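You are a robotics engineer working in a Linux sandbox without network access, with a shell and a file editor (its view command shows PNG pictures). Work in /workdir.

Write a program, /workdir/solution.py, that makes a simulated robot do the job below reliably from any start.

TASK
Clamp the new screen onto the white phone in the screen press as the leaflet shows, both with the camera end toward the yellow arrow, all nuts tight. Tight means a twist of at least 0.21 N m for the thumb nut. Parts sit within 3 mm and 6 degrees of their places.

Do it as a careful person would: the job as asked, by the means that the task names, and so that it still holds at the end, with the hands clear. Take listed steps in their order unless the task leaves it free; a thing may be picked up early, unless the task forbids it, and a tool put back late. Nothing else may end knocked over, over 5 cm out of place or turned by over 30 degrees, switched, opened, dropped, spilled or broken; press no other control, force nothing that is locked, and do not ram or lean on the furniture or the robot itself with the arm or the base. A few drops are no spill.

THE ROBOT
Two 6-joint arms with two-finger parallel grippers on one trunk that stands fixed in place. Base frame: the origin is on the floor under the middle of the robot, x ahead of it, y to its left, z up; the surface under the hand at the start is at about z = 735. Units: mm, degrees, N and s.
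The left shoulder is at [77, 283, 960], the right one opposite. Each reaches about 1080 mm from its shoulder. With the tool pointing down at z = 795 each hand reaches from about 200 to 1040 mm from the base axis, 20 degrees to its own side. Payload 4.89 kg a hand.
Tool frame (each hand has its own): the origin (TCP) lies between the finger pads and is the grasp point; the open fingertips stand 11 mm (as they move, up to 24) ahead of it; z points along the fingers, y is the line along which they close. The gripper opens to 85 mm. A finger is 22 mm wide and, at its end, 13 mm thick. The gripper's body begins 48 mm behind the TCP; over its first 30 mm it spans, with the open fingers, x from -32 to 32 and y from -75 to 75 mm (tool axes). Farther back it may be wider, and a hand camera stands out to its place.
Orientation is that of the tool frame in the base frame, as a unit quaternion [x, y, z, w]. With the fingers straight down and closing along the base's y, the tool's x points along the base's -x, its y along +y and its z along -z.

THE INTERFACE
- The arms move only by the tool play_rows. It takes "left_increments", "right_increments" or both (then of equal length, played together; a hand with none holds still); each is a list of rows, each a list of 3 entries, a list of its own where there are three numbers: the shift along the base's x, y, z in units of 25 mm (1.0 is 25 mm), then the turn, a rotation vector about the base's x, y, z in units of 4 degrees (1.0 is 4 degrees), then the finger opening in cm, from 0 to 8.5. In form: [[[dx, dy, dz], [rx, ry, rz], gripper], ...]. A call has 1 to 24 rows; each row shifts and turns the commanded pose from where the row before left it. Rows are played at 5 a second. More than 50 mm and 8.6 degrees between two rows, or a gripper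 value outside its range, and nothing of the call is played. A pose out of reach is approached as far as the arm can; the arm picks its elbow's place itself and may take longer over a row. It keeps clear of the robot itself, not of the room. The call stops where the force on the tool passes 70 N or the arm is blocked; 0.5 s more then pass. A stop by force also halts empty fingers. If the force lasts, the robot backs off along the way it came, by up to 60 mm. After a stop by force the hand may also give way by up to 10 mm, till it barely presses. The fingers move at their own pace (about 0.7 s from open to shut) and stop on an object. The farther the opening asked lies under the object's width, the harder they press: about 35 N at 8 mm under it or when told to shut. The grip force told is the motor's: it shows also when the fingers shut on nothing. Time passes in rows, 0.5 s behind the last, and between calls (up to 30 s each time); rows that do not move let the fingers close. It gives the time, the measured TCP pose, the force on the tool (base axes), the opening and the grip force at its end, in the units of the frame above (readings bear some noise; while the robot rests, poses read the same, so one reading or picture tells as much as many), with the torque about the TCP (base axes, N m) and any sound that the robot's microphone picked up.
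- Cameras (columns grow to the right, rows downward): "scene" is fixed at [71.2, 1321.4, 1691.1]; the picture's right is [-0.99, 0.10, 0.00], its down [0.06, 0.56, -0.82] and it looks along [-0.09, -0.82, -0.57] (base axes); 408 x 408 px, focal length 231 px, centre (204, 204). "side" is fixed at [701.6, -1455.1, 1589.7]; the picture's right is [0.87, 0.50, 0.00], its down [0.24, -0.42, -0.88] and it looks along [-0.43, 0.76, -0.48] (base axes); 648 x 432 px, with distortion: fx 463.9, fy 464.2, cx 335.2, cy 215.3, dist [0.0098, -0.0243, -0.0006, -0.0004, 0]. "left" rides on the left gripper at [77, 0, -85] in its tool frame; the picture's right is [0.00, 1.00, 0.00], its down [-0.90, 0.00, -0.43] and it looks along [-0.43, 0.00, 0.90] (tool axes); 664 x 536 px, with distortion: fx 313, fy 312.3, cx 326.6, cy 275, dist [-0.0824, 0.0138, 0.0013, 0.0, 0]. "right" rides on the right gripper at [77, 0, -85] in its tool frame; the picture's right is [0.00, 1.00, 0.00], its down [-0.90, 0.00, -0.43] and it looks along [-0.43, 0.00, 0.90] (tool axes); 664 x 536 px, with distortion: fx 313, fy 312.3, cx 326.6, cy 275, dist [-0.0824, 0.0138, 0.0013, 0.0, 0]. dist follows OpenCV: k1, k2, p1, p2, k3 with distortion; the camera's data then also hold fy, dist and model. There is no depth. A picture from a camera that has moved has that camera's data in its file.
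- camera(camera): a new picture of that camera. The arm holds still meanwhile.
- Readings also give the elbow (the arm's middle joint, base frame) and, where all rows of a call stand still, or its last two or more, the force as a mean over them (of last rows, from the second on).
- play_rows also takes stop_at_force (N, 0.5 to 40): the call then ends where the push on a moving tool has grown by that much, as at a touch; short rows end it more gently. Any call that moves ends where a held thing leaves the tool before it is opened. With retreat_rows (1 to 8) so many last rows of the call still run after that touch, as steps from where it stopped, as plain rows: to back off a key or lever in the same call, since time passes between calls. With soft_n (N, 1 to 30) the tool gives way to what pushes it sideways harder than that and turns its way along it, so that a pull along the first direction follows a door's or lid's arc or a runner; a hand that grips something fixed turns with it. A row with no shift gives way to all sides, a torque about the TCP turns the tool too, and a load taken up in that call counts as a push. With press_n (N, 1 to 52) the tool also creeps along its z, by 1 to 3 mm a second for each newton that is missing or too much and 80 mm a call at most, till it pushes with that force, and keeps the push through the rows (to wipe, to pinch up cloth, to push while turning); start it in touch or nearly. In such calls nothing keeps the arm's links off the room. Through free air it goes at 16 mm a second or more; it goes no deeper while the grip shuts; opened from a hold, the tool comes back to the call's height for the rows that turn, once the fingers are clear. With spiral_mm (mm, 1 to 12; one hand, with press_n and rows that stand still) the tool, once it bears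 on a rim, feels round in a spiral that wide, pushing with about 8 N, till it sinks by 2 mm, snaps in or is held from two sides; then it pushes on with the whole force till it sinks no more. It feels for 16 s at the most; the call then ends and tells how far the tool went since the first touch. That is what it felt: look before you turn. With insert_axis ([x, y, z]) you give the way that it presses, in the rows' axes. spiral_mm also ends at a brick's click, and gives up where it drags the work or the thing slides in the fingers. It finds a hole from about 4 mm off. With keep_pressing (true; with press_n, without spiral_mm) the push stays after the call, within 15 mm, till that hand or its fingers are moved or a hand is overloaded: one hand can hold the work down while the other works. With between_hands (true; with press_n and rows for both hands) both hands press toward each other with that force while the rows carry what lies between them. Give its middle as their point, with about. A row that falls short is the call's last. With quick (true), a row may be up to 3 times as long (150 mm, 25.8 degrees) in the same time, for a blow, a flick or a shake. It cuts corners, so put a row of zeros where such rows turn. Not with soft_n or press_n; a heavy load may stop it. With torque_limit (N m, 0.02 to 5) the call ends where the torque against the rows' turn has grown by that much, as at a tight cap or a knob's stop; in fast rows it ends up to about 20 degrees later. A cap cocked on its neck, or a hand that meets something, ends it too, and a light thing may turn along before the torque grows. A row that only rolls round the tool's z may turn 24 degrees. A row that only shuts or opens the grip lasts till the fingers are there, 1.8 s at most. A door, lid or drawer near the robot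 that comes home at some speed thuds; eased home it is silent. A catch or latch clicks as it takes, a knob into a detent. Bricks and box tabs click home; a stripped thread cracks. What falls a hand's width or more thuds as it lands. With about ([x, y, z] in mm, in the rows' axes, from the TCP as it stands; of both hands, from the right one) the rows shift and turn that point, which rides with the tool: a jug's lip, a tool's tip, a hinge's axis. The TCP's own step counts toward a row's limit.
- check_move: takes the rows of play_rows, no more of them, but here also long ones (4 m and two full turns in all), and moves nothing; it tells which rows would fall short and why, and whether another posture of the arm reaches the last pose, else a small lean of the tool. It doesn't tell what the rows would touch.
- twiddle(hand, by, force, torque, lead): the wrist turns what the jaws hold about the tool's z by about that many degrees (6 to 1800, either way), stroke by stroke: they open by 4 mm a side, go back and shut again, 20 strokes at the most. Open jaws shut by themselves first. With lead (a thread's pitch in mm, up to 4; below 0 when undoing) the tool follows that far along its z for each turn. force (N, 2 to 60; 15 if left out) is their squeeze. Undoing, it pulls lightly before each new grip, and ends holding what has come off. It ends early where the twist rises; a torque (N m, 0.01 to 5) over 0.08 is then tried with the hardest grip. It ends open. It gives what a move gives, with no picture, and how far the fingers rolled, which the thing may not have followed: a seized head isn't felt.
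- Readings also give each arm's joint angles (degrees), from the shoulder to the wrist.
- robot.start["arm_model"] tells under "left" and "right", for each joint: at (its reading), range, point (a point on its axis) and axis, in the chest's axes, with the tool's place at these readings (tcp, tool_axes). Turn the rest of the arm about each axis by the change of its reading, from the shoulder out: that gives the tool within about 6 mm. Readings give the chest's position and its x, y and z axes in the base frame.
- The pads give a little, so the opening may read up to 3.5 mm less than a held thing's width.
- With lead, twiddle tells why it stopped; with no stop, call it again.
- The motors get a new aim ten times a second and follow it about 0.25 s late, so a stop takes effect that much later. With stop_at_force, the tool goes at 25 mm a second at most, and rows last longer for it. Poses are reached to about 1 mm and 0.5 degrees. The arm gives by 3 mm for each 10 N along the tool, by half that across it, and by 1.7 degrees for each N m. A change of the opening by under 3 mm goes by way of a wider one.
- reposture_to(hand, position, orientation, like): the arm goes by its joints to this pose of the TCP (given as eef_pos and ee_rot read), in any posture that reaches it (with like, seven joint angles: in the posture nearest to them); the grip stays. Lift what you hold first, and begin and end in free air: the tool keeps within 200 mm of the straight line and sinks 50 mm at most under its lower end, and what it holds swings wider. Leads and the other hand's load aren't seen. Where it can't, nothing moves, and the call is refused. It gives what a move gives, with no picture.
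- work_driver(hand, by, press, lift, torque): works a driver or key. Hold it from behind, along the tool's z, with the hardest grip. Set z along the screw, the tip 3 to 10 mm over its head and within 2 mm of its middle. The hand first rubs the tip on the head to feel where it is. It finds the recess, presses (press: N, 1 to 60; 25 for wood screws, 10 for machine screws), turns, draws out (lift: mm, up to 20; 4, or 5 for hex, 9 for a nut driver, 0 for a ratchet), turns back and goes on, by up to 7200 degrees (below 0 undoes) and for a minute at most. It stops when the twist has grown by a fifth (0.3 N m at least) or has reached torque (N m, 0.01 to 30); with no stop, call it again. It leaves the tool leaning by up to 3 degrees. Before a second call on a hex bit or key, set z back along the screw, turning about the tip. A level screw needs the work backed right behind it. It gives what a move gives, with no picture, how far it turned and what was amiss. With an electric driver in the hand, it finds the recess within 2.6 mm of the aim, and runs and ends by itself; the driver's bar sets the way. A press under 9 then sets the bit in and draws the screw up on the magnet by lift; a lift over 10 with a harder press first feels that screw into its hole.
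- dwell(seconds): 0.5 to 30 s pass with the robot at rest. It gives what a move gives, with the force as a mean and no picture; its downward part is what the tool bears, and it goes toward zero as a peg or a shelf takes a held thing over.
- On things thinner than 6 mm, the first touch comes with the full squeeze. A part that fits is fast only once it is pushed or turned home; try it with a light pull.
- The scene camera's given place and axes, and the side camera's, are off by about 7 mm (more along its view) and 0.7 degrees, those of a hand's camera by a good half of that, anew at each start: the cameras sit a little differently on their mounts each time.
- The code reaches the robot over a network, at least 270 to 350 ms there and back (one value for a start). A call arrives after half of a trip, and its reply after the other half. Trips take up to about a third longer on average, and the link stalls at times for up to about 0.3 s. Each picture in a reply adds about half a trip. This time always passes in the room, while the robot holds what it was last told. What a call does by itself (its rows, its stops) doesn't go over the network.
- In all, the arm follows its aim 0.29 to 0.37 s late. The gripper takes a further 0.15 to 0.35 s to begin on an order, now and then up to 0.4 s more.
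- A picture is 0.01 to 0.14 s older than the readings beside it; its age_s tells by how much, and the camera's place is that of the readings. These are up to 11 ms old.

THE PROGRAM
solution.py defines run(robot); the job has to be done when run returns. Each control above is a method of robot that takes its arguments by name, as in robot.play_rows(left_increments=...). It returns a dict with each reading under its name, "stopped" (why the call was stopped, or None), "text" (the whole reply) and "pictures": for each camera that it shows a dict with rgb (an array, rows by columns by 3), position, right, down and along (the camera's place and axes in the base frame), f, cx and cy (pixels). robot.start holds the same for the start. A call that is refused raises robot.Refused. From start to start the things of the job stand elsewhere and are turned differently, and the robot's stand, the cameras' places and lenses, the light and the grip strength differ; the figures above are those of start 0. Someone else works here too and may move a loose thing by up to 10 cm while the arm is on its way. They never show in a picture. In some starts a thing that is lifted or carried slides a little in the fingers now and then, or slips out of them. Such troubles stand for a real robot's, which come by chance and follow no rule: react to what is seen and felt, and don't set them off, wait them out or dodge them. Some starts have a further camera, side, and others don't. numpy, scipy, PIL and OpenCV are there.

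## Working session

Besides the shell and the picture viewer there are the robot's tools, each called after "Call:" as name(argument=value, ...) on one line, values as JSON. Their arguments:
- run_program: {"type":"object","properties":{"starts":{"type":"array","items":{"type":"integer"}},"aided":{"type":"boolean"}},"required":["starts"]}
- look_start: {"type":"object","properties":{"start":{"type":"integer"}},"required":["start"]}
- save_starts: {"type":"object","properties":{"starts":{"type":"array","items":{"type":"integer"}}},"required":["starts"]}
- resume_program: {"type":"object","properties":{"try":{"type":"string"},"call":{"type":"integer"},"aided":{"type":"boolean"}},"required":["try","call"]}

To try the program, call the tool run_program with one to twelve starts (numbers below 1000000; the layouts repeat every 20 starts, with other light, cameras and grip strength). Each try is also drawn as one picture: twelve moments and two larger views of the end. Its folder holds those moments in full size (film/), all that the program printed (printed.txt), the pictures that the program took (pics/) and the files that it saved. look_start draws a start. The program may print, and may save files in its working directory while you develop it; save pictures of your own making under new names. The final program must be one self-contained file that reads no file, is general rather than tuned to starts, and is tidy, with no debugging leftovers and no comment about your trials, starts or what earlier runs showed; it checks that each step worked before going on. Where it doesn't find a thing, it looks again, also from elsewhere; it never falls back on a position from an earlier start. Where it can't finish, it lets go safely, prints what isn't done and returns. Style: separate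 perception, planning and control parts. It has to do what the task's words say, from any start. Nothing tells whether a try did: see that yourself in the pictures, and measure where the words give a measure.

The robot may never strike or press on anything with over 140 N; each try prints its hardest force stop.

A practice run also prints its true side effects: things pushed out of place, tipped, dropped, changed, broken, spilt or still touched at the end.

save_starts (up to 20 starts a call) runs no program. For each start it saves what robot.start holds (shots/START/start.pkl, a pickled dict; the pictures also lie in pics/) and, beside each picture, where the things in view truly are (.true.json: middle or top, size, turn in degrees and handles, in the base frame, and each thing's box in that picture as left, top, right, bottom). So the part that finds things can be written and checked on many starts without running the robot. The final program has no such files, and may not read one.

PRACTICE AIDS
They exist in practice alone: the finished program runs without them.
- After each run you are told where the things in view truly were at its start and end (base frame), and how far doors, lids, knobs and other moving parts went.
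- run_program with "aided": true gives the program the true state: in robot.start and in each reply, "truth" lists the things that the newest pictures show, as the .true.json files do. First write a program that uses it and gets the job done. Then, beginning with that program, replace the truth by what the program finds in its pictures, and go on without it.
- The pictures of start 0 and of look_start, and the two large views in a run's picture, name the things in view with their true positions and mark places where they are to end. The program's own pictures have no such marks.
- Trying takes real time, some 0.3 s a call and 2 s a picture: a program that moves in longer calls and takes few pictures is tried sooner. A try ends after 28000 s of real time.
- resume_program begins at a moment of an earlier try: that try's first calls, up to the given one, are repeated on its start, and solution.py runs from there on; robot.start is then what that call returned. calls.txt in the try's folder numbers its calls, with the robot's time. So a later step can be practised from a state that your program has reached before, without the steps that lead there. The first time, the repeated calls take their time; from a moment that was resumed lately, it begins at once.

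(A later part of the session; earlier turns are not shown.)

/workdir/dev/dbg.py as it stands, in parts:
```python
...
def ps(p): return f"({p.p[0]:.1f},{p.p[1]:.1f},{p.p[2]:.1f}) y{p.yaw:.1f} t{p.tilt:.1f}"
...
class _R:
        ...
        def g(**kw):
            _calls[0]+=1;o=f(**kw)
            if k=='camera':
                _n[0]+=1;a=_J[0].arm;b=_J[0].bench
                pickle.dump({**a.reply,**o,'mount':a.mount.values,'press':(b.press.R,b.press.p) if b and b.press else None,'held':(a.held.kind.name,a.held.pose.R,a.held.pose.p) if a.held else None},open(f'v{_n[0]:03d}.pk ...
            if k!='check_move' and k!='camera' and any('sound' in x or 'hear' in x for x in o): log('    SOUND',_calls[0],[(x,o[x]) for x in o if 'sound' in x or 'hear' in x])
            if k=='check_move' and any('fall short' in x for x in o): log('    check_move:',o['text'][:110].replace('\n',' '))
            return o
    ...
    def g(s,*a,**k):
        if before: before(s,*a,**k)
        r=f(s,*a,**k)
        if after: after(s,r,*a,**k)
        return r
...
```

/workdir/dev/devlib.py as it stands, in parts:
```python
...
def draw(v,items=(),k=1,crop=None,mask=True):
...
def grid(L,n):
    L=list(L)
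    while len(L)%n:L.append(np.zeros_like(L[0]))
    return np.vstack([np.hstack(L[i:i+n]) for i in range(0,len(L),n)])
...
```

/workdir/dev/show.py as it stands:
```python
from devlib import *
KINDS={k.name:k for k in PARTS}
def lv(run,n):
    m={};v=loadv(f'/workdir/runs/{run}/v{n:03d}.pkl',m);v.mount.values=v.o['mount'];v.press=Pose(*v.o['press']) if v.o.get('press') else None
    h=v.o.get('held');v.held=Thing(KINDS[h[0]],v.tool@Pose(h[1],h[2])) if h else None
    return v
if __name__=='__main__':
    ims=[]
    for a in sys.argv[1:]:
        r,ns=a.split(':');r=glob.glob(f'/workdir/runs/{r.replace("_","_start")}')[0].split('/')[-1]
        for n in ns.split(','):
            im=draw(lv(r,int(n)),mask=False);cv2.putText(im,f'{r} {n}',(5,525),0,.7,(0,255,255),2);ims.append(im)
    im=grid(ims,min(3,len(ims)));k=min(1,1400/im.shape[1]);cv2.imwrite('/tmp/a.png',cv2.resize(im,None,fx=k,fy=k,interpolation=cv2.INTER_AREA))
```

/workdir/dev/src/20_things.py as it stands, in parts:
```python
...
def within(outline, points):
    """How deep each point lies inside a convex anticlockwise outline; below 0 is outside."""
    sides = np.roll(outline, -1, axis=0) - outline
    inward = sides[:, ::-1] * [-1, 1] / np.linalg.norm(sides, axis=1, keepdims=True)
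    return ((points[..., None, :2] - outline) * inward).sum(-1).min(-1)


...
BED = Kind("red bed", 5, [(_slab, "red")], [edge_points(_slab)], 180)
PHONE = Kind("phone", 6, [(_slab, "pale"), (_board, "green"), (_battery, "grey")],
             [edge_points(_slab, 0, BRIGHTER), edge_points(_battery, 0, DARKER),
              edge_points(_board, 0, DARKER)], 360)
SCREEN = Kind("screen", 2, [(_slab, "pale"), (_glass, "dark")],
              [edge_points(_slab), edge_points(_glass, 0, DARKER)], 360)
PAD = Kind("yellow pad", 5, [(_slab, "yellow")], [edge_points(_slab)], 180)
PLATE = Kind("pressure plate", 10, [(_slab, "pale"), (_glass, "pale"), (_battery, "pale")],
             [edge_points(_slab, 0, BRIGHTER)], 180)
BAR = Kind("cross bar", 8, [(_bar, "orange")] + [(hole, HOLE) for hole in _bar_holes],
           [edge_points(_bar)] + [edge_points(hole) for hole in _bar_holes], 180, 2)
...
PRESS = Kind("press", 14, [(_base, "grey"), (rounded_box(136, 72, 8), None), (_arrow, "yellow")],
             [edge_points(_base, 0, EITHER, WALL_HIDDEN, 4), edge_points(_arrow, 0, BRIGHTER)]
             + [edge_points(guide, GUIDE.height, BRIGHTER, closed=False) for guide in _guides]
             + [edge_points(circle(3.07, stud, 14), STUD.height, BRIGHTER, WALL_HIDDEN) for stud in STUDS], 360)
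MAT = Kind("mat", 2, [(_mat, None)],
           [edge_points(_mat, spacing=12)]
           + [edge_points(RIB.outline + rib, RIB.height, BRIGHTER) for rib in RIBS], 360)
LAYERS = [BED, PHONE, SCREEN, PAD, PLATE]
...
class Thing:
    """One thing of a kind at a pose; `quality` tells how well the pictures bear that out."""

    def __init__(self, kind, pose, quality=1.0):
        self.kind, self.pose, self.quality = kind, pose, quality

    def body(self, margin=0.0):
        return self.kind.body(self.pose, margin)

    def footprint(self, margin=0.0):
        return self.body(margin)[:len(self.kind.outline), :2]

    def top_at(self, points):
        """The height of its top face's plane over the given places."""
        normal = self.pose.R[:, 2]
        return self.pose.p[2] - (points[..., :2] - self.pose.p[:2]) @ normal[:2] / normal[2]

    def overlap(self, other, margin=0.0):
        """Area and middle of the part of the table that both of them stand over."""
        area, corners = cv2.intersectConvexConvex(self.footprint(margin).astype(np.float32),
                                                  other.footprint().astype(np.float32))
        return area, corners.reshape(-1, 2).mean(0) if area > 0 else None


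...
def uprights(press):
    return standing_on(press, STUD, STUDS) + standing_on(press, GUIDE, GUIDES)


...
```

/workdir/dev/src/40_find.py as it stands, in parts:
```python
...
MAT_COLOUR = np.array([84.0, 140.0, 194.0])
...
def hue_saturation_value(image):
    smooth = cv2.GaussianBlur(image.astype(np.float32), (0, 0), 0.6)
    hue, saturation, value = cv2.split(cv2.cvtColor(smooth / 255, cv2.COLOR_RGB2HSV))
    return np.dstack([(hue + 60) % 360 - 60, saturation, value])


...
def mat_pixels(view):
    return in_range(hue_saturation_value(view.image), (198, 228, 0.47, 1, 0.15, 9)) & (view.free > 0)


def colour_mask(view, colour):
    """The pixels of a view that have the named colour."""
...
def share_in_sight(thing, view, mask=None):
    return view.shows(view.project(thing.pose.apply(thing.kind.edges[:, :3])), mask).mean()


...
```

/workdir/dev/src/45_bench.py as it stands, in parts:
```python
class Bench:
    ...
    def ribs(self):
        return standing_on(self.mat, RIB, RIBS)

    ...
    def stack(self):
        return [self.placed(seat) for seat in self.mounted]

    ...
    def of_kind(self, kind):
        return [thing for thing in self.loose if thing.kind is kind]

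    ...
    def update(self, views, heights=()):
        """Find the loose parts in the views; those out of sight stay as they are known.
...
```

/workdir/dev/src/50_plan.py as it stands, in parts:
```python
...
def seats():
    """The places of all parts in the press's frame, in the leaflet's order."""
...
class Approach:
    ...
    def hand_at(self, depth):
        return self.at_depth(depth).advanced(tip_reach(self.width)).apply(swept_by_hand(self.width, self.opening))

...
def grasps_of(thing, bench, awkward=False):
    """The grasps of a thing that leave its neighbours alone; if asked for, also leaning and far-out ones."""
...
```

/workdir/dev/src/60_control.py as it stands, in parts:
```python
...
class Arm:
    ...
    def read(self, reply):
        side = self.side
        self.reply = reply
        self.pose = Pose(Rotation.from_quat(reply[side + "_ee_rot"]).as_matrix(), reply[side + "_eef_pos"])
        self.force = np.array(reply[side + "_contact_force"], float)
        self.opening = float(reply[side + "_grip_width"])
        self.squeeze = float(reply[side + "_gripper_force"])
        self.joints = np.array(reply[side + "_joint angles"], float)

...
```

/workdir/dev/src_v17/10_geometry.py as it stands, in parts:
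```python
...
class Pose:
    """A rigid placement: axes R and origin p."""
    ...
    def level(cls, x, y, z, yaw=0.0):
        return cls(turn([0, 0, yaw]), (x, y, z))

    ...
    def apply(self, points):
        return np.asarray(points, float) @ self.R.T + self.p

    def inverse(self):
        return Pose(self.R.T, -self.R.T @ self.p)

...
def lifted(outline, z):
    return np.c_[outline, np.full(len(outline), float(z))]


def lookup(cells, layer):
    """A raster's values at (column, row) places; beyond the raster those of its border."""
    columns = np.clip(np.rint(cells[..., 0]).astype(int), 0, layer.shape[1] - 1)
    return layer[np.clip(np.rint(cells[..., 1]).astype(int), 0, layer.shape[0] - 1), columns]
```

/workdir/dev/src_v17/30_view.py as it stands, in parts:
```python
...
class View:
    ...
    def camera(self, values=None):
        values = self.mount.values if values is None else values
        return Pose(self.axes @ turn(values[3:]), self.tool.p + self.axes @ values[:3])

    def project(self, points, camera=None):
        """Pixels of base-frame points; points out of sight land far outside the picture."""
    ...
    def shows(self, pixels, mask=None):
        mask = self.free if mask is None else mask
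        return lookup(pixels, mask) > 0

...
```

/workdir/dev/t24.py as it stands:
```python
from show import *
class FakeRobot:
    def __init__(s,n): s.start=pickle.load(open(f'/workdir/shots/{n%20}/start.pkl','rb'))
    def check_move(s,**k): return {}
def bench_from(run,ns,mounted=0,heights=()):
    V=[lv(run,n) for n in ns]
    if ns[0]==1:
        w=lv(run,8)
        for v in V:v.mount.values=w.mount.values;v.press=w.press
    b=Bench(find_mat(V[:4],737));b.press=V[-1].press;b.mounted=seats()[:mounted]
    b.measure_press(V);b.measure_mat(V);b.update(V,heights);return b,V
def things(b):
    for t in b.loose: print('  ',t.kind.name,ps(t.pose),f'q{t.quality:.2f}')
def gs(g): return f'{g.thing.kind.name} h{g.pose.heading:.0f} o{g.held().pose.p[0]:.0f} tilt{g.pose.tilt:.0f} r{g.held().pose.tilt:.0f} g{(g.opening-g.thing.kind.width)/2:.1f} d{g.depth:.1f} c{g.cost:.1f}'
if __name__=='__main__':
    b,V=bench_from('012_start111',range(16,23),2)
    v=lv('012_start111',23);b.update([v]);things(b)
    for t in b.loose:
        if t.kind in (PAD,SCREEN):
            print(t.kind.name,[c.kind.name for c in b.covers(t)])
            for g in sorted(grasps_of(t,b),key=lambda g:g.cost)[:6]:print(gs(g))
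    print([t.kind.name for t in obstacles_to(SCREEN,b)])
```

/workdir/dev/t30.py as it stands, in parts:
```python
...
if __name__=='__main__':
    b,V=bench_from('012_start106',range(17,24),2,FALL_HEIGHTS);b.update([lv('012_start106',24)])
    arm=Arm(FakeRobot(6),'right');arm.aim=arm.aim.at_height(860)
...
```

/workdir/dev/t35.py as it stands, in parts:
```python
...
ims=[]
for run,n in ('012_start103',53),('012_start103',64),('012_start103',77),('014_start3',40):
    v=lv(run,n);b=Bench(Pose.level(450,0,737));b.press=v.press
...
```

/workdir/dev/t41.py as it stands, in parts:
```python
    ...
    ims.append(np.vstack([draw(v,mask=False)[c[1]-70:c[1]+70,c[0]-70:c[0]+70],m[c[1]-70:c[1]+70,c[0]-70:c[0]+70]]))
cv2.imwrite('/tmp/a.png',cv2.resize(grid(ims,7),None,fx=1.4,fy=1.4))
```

```bash
cd /workdir/dev; cat > lost.py <<'E'
from t24 import *
import os
def covered(view,bodies,margin=0):
    m=np.zeros_like(view.free)
    for body in bodies:
        between=(body[:,None]+body[None]).reshape(-1,3)/2
        cv2.fillConvexPoly(m,cv2.convexHull(view.project(between).round().astype(np.int32)),1)
    return cv2.dilate(m,np.ones((2*margin+1,)*2,np.uint8))>0
PAINT={BED:[(_slab,'red')],PHONE:[(_slab,"pale"),(_board,"green"),(_battery,"grey")],SCREEN:[(_slab,"pale"),(_glass,"dark")],PAD:[(_slab,'yellow')],PLATE:[(_slab,'pale')],BAR:[(_bar,'orange')]}
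def evidence(b,view,colours):
    has=lambda c:colour_mask(view,c)
    onmat=covered(view,[MAT.body(b.mat,-3)[:4]])
    usual=np.where(onmat,has('blue'),has('wood')|has('blue'));sure=onmat.copy()
    r=covered(view,[PRESS.body(b.press,1)]);usual=usual|(r&has('dark')&~has('pale'))
    st=b.stack();layers=[t for t in st if t.kind in LAYERS]
    sure&=~covered(view,[t.body(1) for t in layers],1)
    for t in layers[-1:]:
        for o,c in PAINT[t.kind]:
            r=covered(view,[t.pose.apply(lifted(o,0))]);usual=np.where(r,has(c),usual);sure|=r
    unsure=covered(view,[t.body(1) for t in uprights(b.press)+b.loose+st[len(layers):]]+[b.press.apply(lifted(_arrow,0))],1)
    ok=(view.free>0)&~unsure
    return np.stack([cv2.GaussianBlur((np.where(usual,has(c)-1.,sure*(0.5+0.5*has(c)))*ok).astype(np.float32),(0,0),1.5) for c in colours])
def samples(kind):
    nx,ny=(12,6) if kind.width>30 else (16,3)
    P=np.array([(x,y) for x in ((np.arange(nx)+.5)/nx-.5)*kind.length for y in ((np.arange(ny)+.5)/ny-.5)*kind.width])
    if kind is SCREEN: P=np.array([(x,y) for x in ((np.arange(nx)+.5)/nx-.5)*kind.length for y in np.linspace(-27,27,7)])
    idx=np.zeros(len(P),int)
    for k,(o,c) in enumerate(PAINT[kind]): idx[within(o,P)>0]=k
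    return lifted(P,0),idx,[c for _,c in PAINT[kind]]
def search(b,V,kind,seed=0,N=20000):
    rng=np.random.default_rng(seed);P,idx,cols=samples(kind)
    E=[evidence(b,v,cols) for v in V]
    def look(e,v,pts,i):
        px=np.rint(v.project(pts)).astype(int)
        return e[i,px[...,1].clip(0,e.shape[1]-1),px[...,0].clip(0,e.shape[2]-1)]
    def score(R,p):
        pts=np.einsum('nij,kj->nki',R,P)+p[:,None];s=0
        for v,e in zip(V,E):
            ray=v.camera().p-p;f=(ray*R[:,:,2]).sum(1)/np.linalg.norm(ray,axis=1)
            s=s+np.abs(f)*look(e,v,pts,idx*(f>0)[:,None]).mean(1)
        return s/len(V)-0.02*np.maximum(0,b.level-pts[...,2].min(1))
    pts=b.mat.apply(rng.uniform([-190,-250,0],[190,250,90],(100000,3)))
    vote=sum(look(e.max(0)[None],v,pts,0) for v,e in zip(V,E))
    top=pts[np.argsort(-vote)[:300]]
    p=top[rng.integers(len(top),size=N)]+rng.normal(0,[15,15,6],(N,3));R=Rotation.random(N,random_state=seed).as_matrix()
    s=score(R,p)
    for keep,sig in (400,9),(200,7),(100,5),(60,4),(40,3),(20,2),(20,1.5),(10,1),(10,.7):
        o=np.argsort(-s)[:keep];R,p,s=R[o],p[o],s[o]
        for _ in range(2):
            k=max(5,1500//keep)
            R2=(Rotation.from_rotvec(rng.normal(0,1.5*sig,(keep*k,3)),degrees=True).as_matrix()@np.repeat(R,k,0));p2=np.repeat(p,k,0)+rng.normal(0,0.7*sig,(keep*k,3))
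            s2=score(R2,p2);j=s2.reshape(keep,k).argmax(1)+np.arange(keep)*k;u=s2[j]>s
            R[u],p[u],s[u]=R2[j][u],p2[j][u],s2[j][u]
    i=s.argmax();return Pose(R[i],p[i]),s[i],E
def have(run,lo,hi): return [n for n in range(lo,hi+1) if os.path.exists(f'/workdir/runs/{run}/v{n:03d}.pkl') and os.path.getsize(f'/workdir/runs/{run}/v{n:03d}.pkl')>1e5]
CASES=[('016_start126',13,19,1),('018_start129',20,26,2),('018_start133',9,15,0),('018_start133',50,56,0),('016_start114',22,28,3),('016_start128',9,15,0),('012_start106',17,23,2),('012_start109',27,33,4),('012_start103',32,38,5),
('017_start3',134,163,0),('017_start4',112,139,1),('017_start5',95,124,0),('017_start7',120,130,3),('017_start10',42,72,0),('017_start11',101,119,5),('017_start9',77,81,5)]
def case(run,lo,hi,m):
    ns=[n for n in have(run,lo,hi) if lv(run,n).o[list(lv(run,n).o['pictures'])[0]+'_grip_width']>80][:8]
    b,V=bench_from(run,ns,m);kind=seats()[m].kind
    if kind.count==1:b.loose=[t for t in b.loose if t.kind is not kind]
    else: b.loose=[t for t in b.loose if t.kind is not kind or np.linalg.norm((t.pose.p-b.press.p)[:2])>140]
    return b,V,kind
def sheet(b,V,kind,pose,n=4):
    out=[]
    for v in sorted(V,key=lambda v:-share_in_sight(Thing(kind,pose),v)+np.linalg.norm(v.camera().p-pose.p)/1000)[:n]:
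        c=v.project(pose.p[None])[0].astype(int).clip(110,[553,425])
        im=draw(v,mask=False);cv2.polylines(im,[(v.project(pose.apply(lifted(kind.outline,0)))*16).astype(np.int32)],True,(0,255,0),1,shift=4)
        out.append(cv2.resize(im[c[1]-110:c[1]+110,c[0]-110:c[0]+110],(170,170),interpolation=cv2.INTER_AREA))
    return out+[np.zeros_like(out[0])]*(n-len(out))
if __name__=='__main__':
    ims=[]
    for c in CASES:
        try:b,V,kind=case(*c)
        except Exception as e: print(c,repr(e));continue
        t0=time.time();pose,s,E=search(b,V,kind);q=b.press.inverse()@pose
        print(c,len(V),kind.name,ps(q),'up' if q.R[2,2]>0 else 'DOWN',round(float(s),2),round(time.time()-t0,1),flush=True)
        ims+=sheet(b,V,kind,pose)
    cv2.imwrite('/tmp/a.png',grid(ims,8))
E
python lost.py
```

```text
Traceback (most recent call last):
  File "/workdir/dev/lost.py", line 9, in <module>
    PAINT={BED:[(_slab,'red')],PHONE:[(_slab,"pale"),(_board,"green"),(_battery,"grey")],SCREEN:[(_slab,"pale"),(_glass,"dark")],PAD:[(_slab,'yellow')],PLATE:[(_slab,'pale')],BAR:[(_bar,'orange')]}
                 ^^^^^
NameError: name '_slab' is not defined
```

View /tmp/a.png

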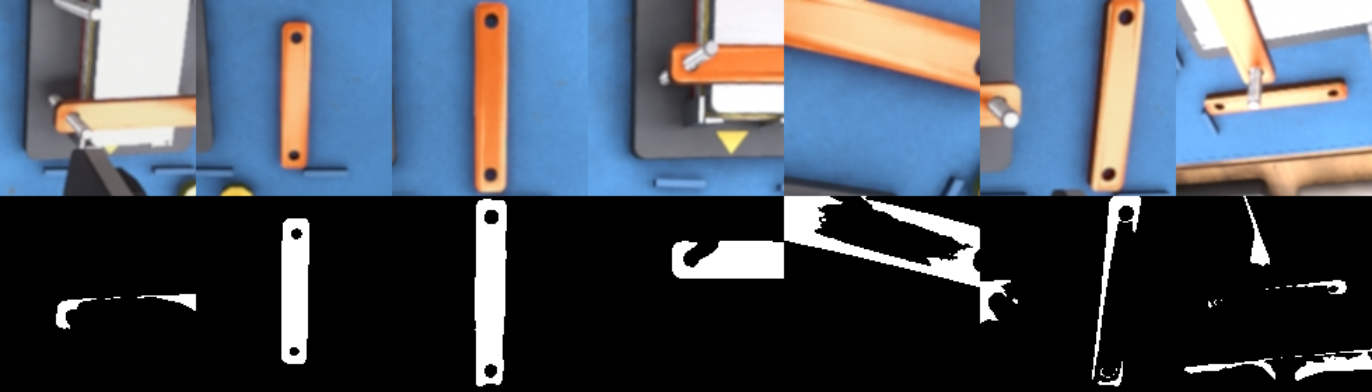

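```bash
cd /workdir/dev; sed -i '2i from devlib import _slab,_board,_battery,_glass,_bar,_arrow' lost.py; python lost.py
```

```text
('016_start126', 13, 19, 1) 7 phone (83.5,-7.9,10.8) yaw -5.0 tilt 23.6 up 0.45 5.4
('018_start129', 20, 26, 2) 7 screen (4.8,-5.1,19.3) yaw 0.2 tilt 7.1 up 0.32 8.5
('018_start133', 9, 15, 0) 7 red bed (90.3,152.0,-5.1) yaw -159.1 tilt 9.8 up 0.64 5.9
('018_start133', 50, 56, 0) 7 red bed (6.1,-81.9,0.3) yaw -0.6 tilt 4.4 up 0.63 5.9
('016_start114', 22, 28, 3) 7 yellow pad (1.0,7.9,17.4) yaw 179.9 tilt 8.2 DOWN 0.6 5.5
('016_start128', 9, 15, 0) 7 red bed (-80.0,-71.4,2.5) yaw -10.6 tilt 4.2 DOWN 0.57 5.8
('012_start106', 17, 23, 2) 7 screen (-14.6,117.6,-8.4) yaw 8.4 tilt 10.2 up 0.73 6.8
('012_start109', 27, 33, 4) 7 pressure plate (127.0,-137.0,-2.2) yaw -175.3 tilt 12.4 up 0.63 5.9
('012_start103', 32, 38, 5) 7 cross bar (-10.4,133.4,-8.7) yaw 168.6 tilt 17.3 DOWN 0.67 3.7
('017_start3', 134, 163, 0) 1 red bed (274.1,108.6,-6.0) yaw 92.6 tilt 14.1 DOWN 0.38 1.7
('017_start4', 112, 139, 1) 4 phone (172.5,86.4,-5.5) yaw -112.4 tilt 4.0 up 0.71 4.1
('017_start5', 95, 124, 0) 3 red bed (33.0,28.6,41.1) yaw 17.6 tilt 52.4 DOWN 0.29 3.1
('017_start7', 120, 130, 3) 6 yellow pad (43.0,61.8,22.7) yaw 139.6 tilt 60.7 up 0.24 4.8
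('017_start10', 42, 72, 0) 4 red bed (92.8,-113.3,-2.3) yaw 12.7 tilt 24.1 up 0.37 3.8
('017_start11', 101, 119, 5) 5 cross bar (60.0,67.2,16.4) yaw -102.8 tilt 55.8 DOWN 0.27 3.2
('017_start9', 77, 81, 5) 3 cross bar (20.7,48.0,15.0) yaw -71.0 tilt 26.5 DOWN 0.5 2.1
```

View /tmp/a.png

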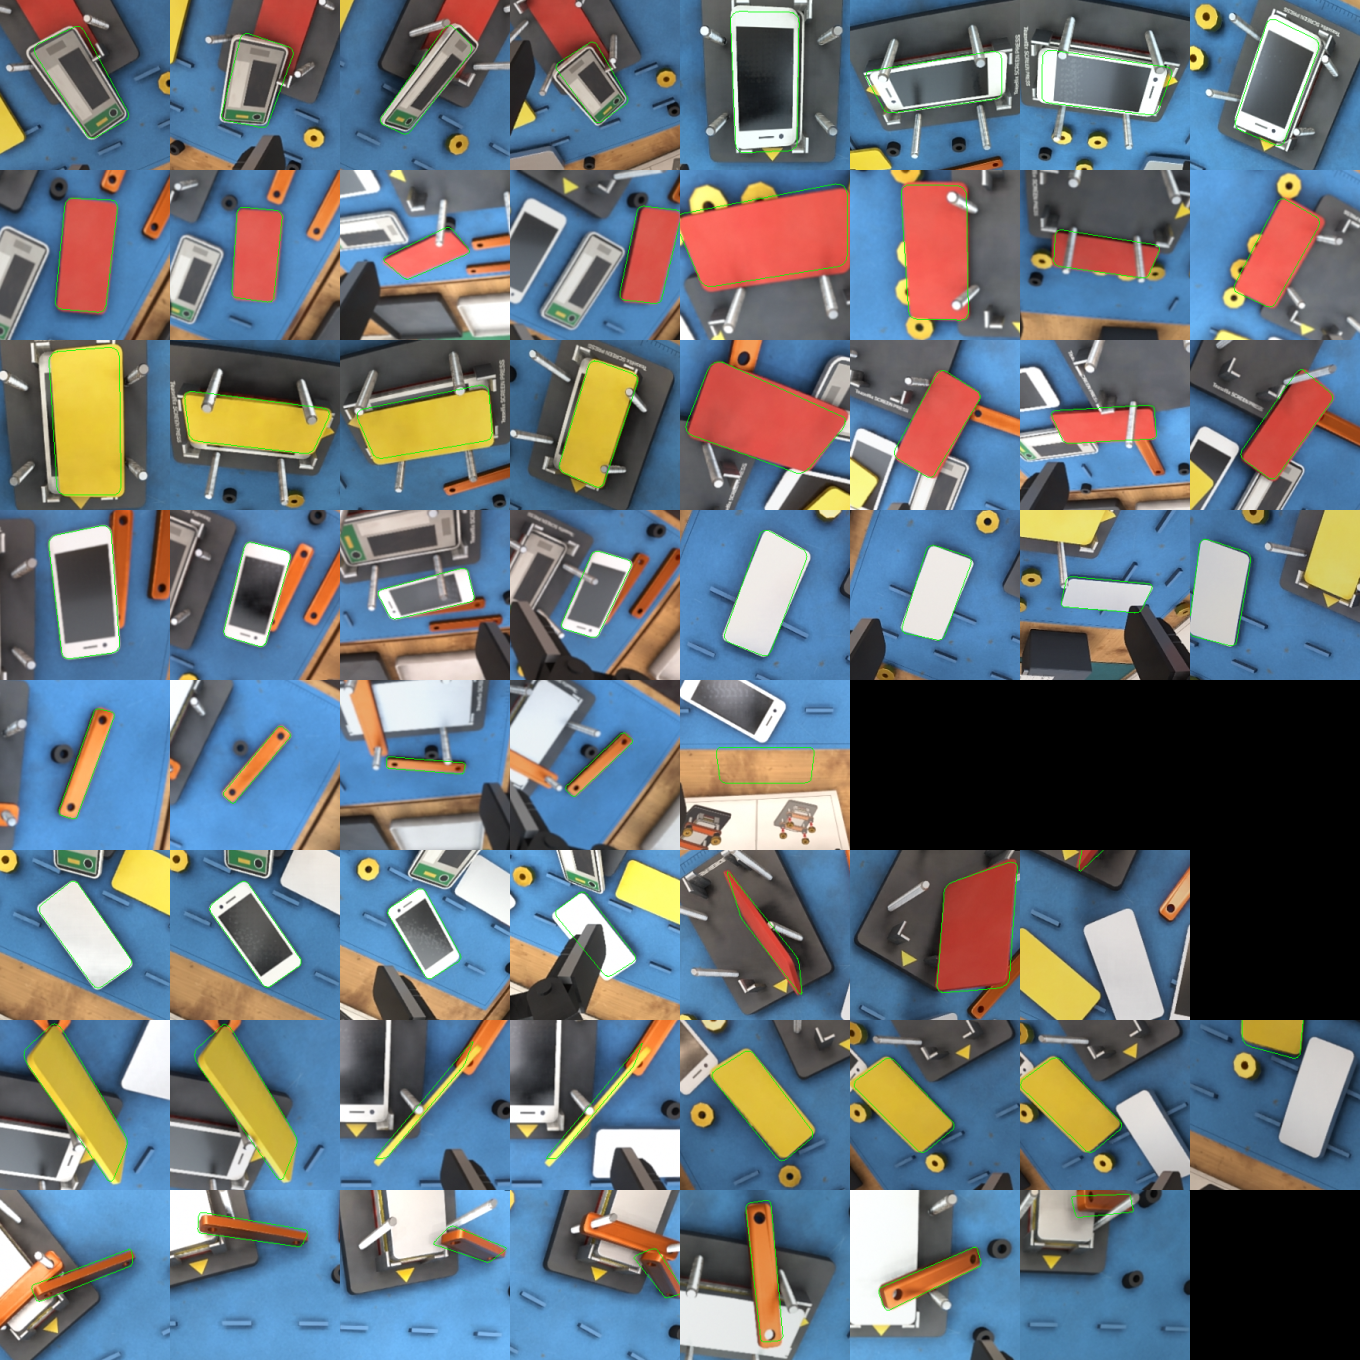

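```bash
cd /workdir/dev; cat > t42.py <<'E'
from t24 import *
b,V=bench_from('018_start146',range(47,54),6)
p=Pose.level(408.8,54,744.4,1);P=p.apply(lifted(BAR.patches[0][0],0))
for v in V:
    mat=mat_pixels(v);gain=MAT_COLOUR/np.median(v.image[mat],axis=0);ch=hue_saturation_value(v.image*gain)
    px=v.project(P);ok=v.shows(px)
    pl=v.project(b.press.apply(lifted(np.array([(x,y) for x in (-40,-20,0) for y in (-15,0,15)]),28)))
    w=ch[colour_mask(v,'wood')&(v.free>0)]
    if ok.any(): print(np.percentile(lookup(px[ok],ch),[10,50,90],axis=0).T.ravel(),'plate',np.median(lookup(pl,ch),axis=0),'wood',np.percentile(w,[50,90],axis=0).T.ravel())
b,V=bench_from('018_start139',range(1,8));b.update([lv('018_start139',8)])
t=b.of_kind(BED)[0];g=min(grasps_of(t,b),key=lambda g:g.cost);print(gs(g))
h=g.hand_at(g.depth);low=h[h[:,2]<745]
for r in b.ribs():
    d=-within(r.footprint(),low)
    if d.min()<10: print(ps(r.pose),d.min(),low[d.argmin()])
v=lv('018_start139',8);c=v.project(t.pose.p[None])[0].astype(int)
cv2.imwrite('/tmp/a.png',draw(v,[(MAT,b.mat),(BED,t.pose)],k=4,crop=(c[0]-130,c[1]-130,c[0]+130,c[1]+90),mask=False))
E
python t42.py
```

```text
[30.74 39.13 43.32  0.28  0.3   0.43  0.85  0.89  0.89] plate [93.13  0.02  0.9 ] wood [30.53 32.37  0.47  0.51  0.76  0.83]
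[22.93 27.67 30.23  0.5   0.55  0.73  0.98  1.07  1.07] plate [-24.05   0.01   0.95] wood [27.66 29.83  0.51  0.56  0.71  0.92]
[21.25 22.73 27.05  0.55  0.76  0.82  0.88  0.94  0.96] plate [16.67  0.07  0.88] wood [28.19 29.61  0.49  0.54  0.71  0.83]
[20.35 24.72 31.93  0.41  0.65  0.78  0.7   0.88  0.88] plate [-6.81  0.02  0.83] wood [29.16 30.34  0.49  0.55  0.74  0.83]
[23.4  33.03 37.05  0.36  0.43  0.77  0.89  0.92  0.93] plate [99.92  0.02  0.92] wood [30.39 35.3   0.49  0.68  0.77  0.92]
[24.89 38.21 43.51  0.3   0.33  0.68  0.88  0.91  0.92] plate [70.19  0.01  0.88] wood [28.97 33.02  0.48  0.68  0.77  0.9 ]
[24.53 47.17 60.39  0.19  0.24  0.52  0.75  0.82  0.82] plate [142.18   0.02   0.84] wood [29.77 31.44  0.46  0.52  0.68  0.81]
red bed h168 o-16 tilt0 r11 g6.0 d4.1 c6.6
(771.4,90.3,743.4) yaw -0.1 tilt 0.0 3.360451656711227 [776.79 108.51 736.78]
```

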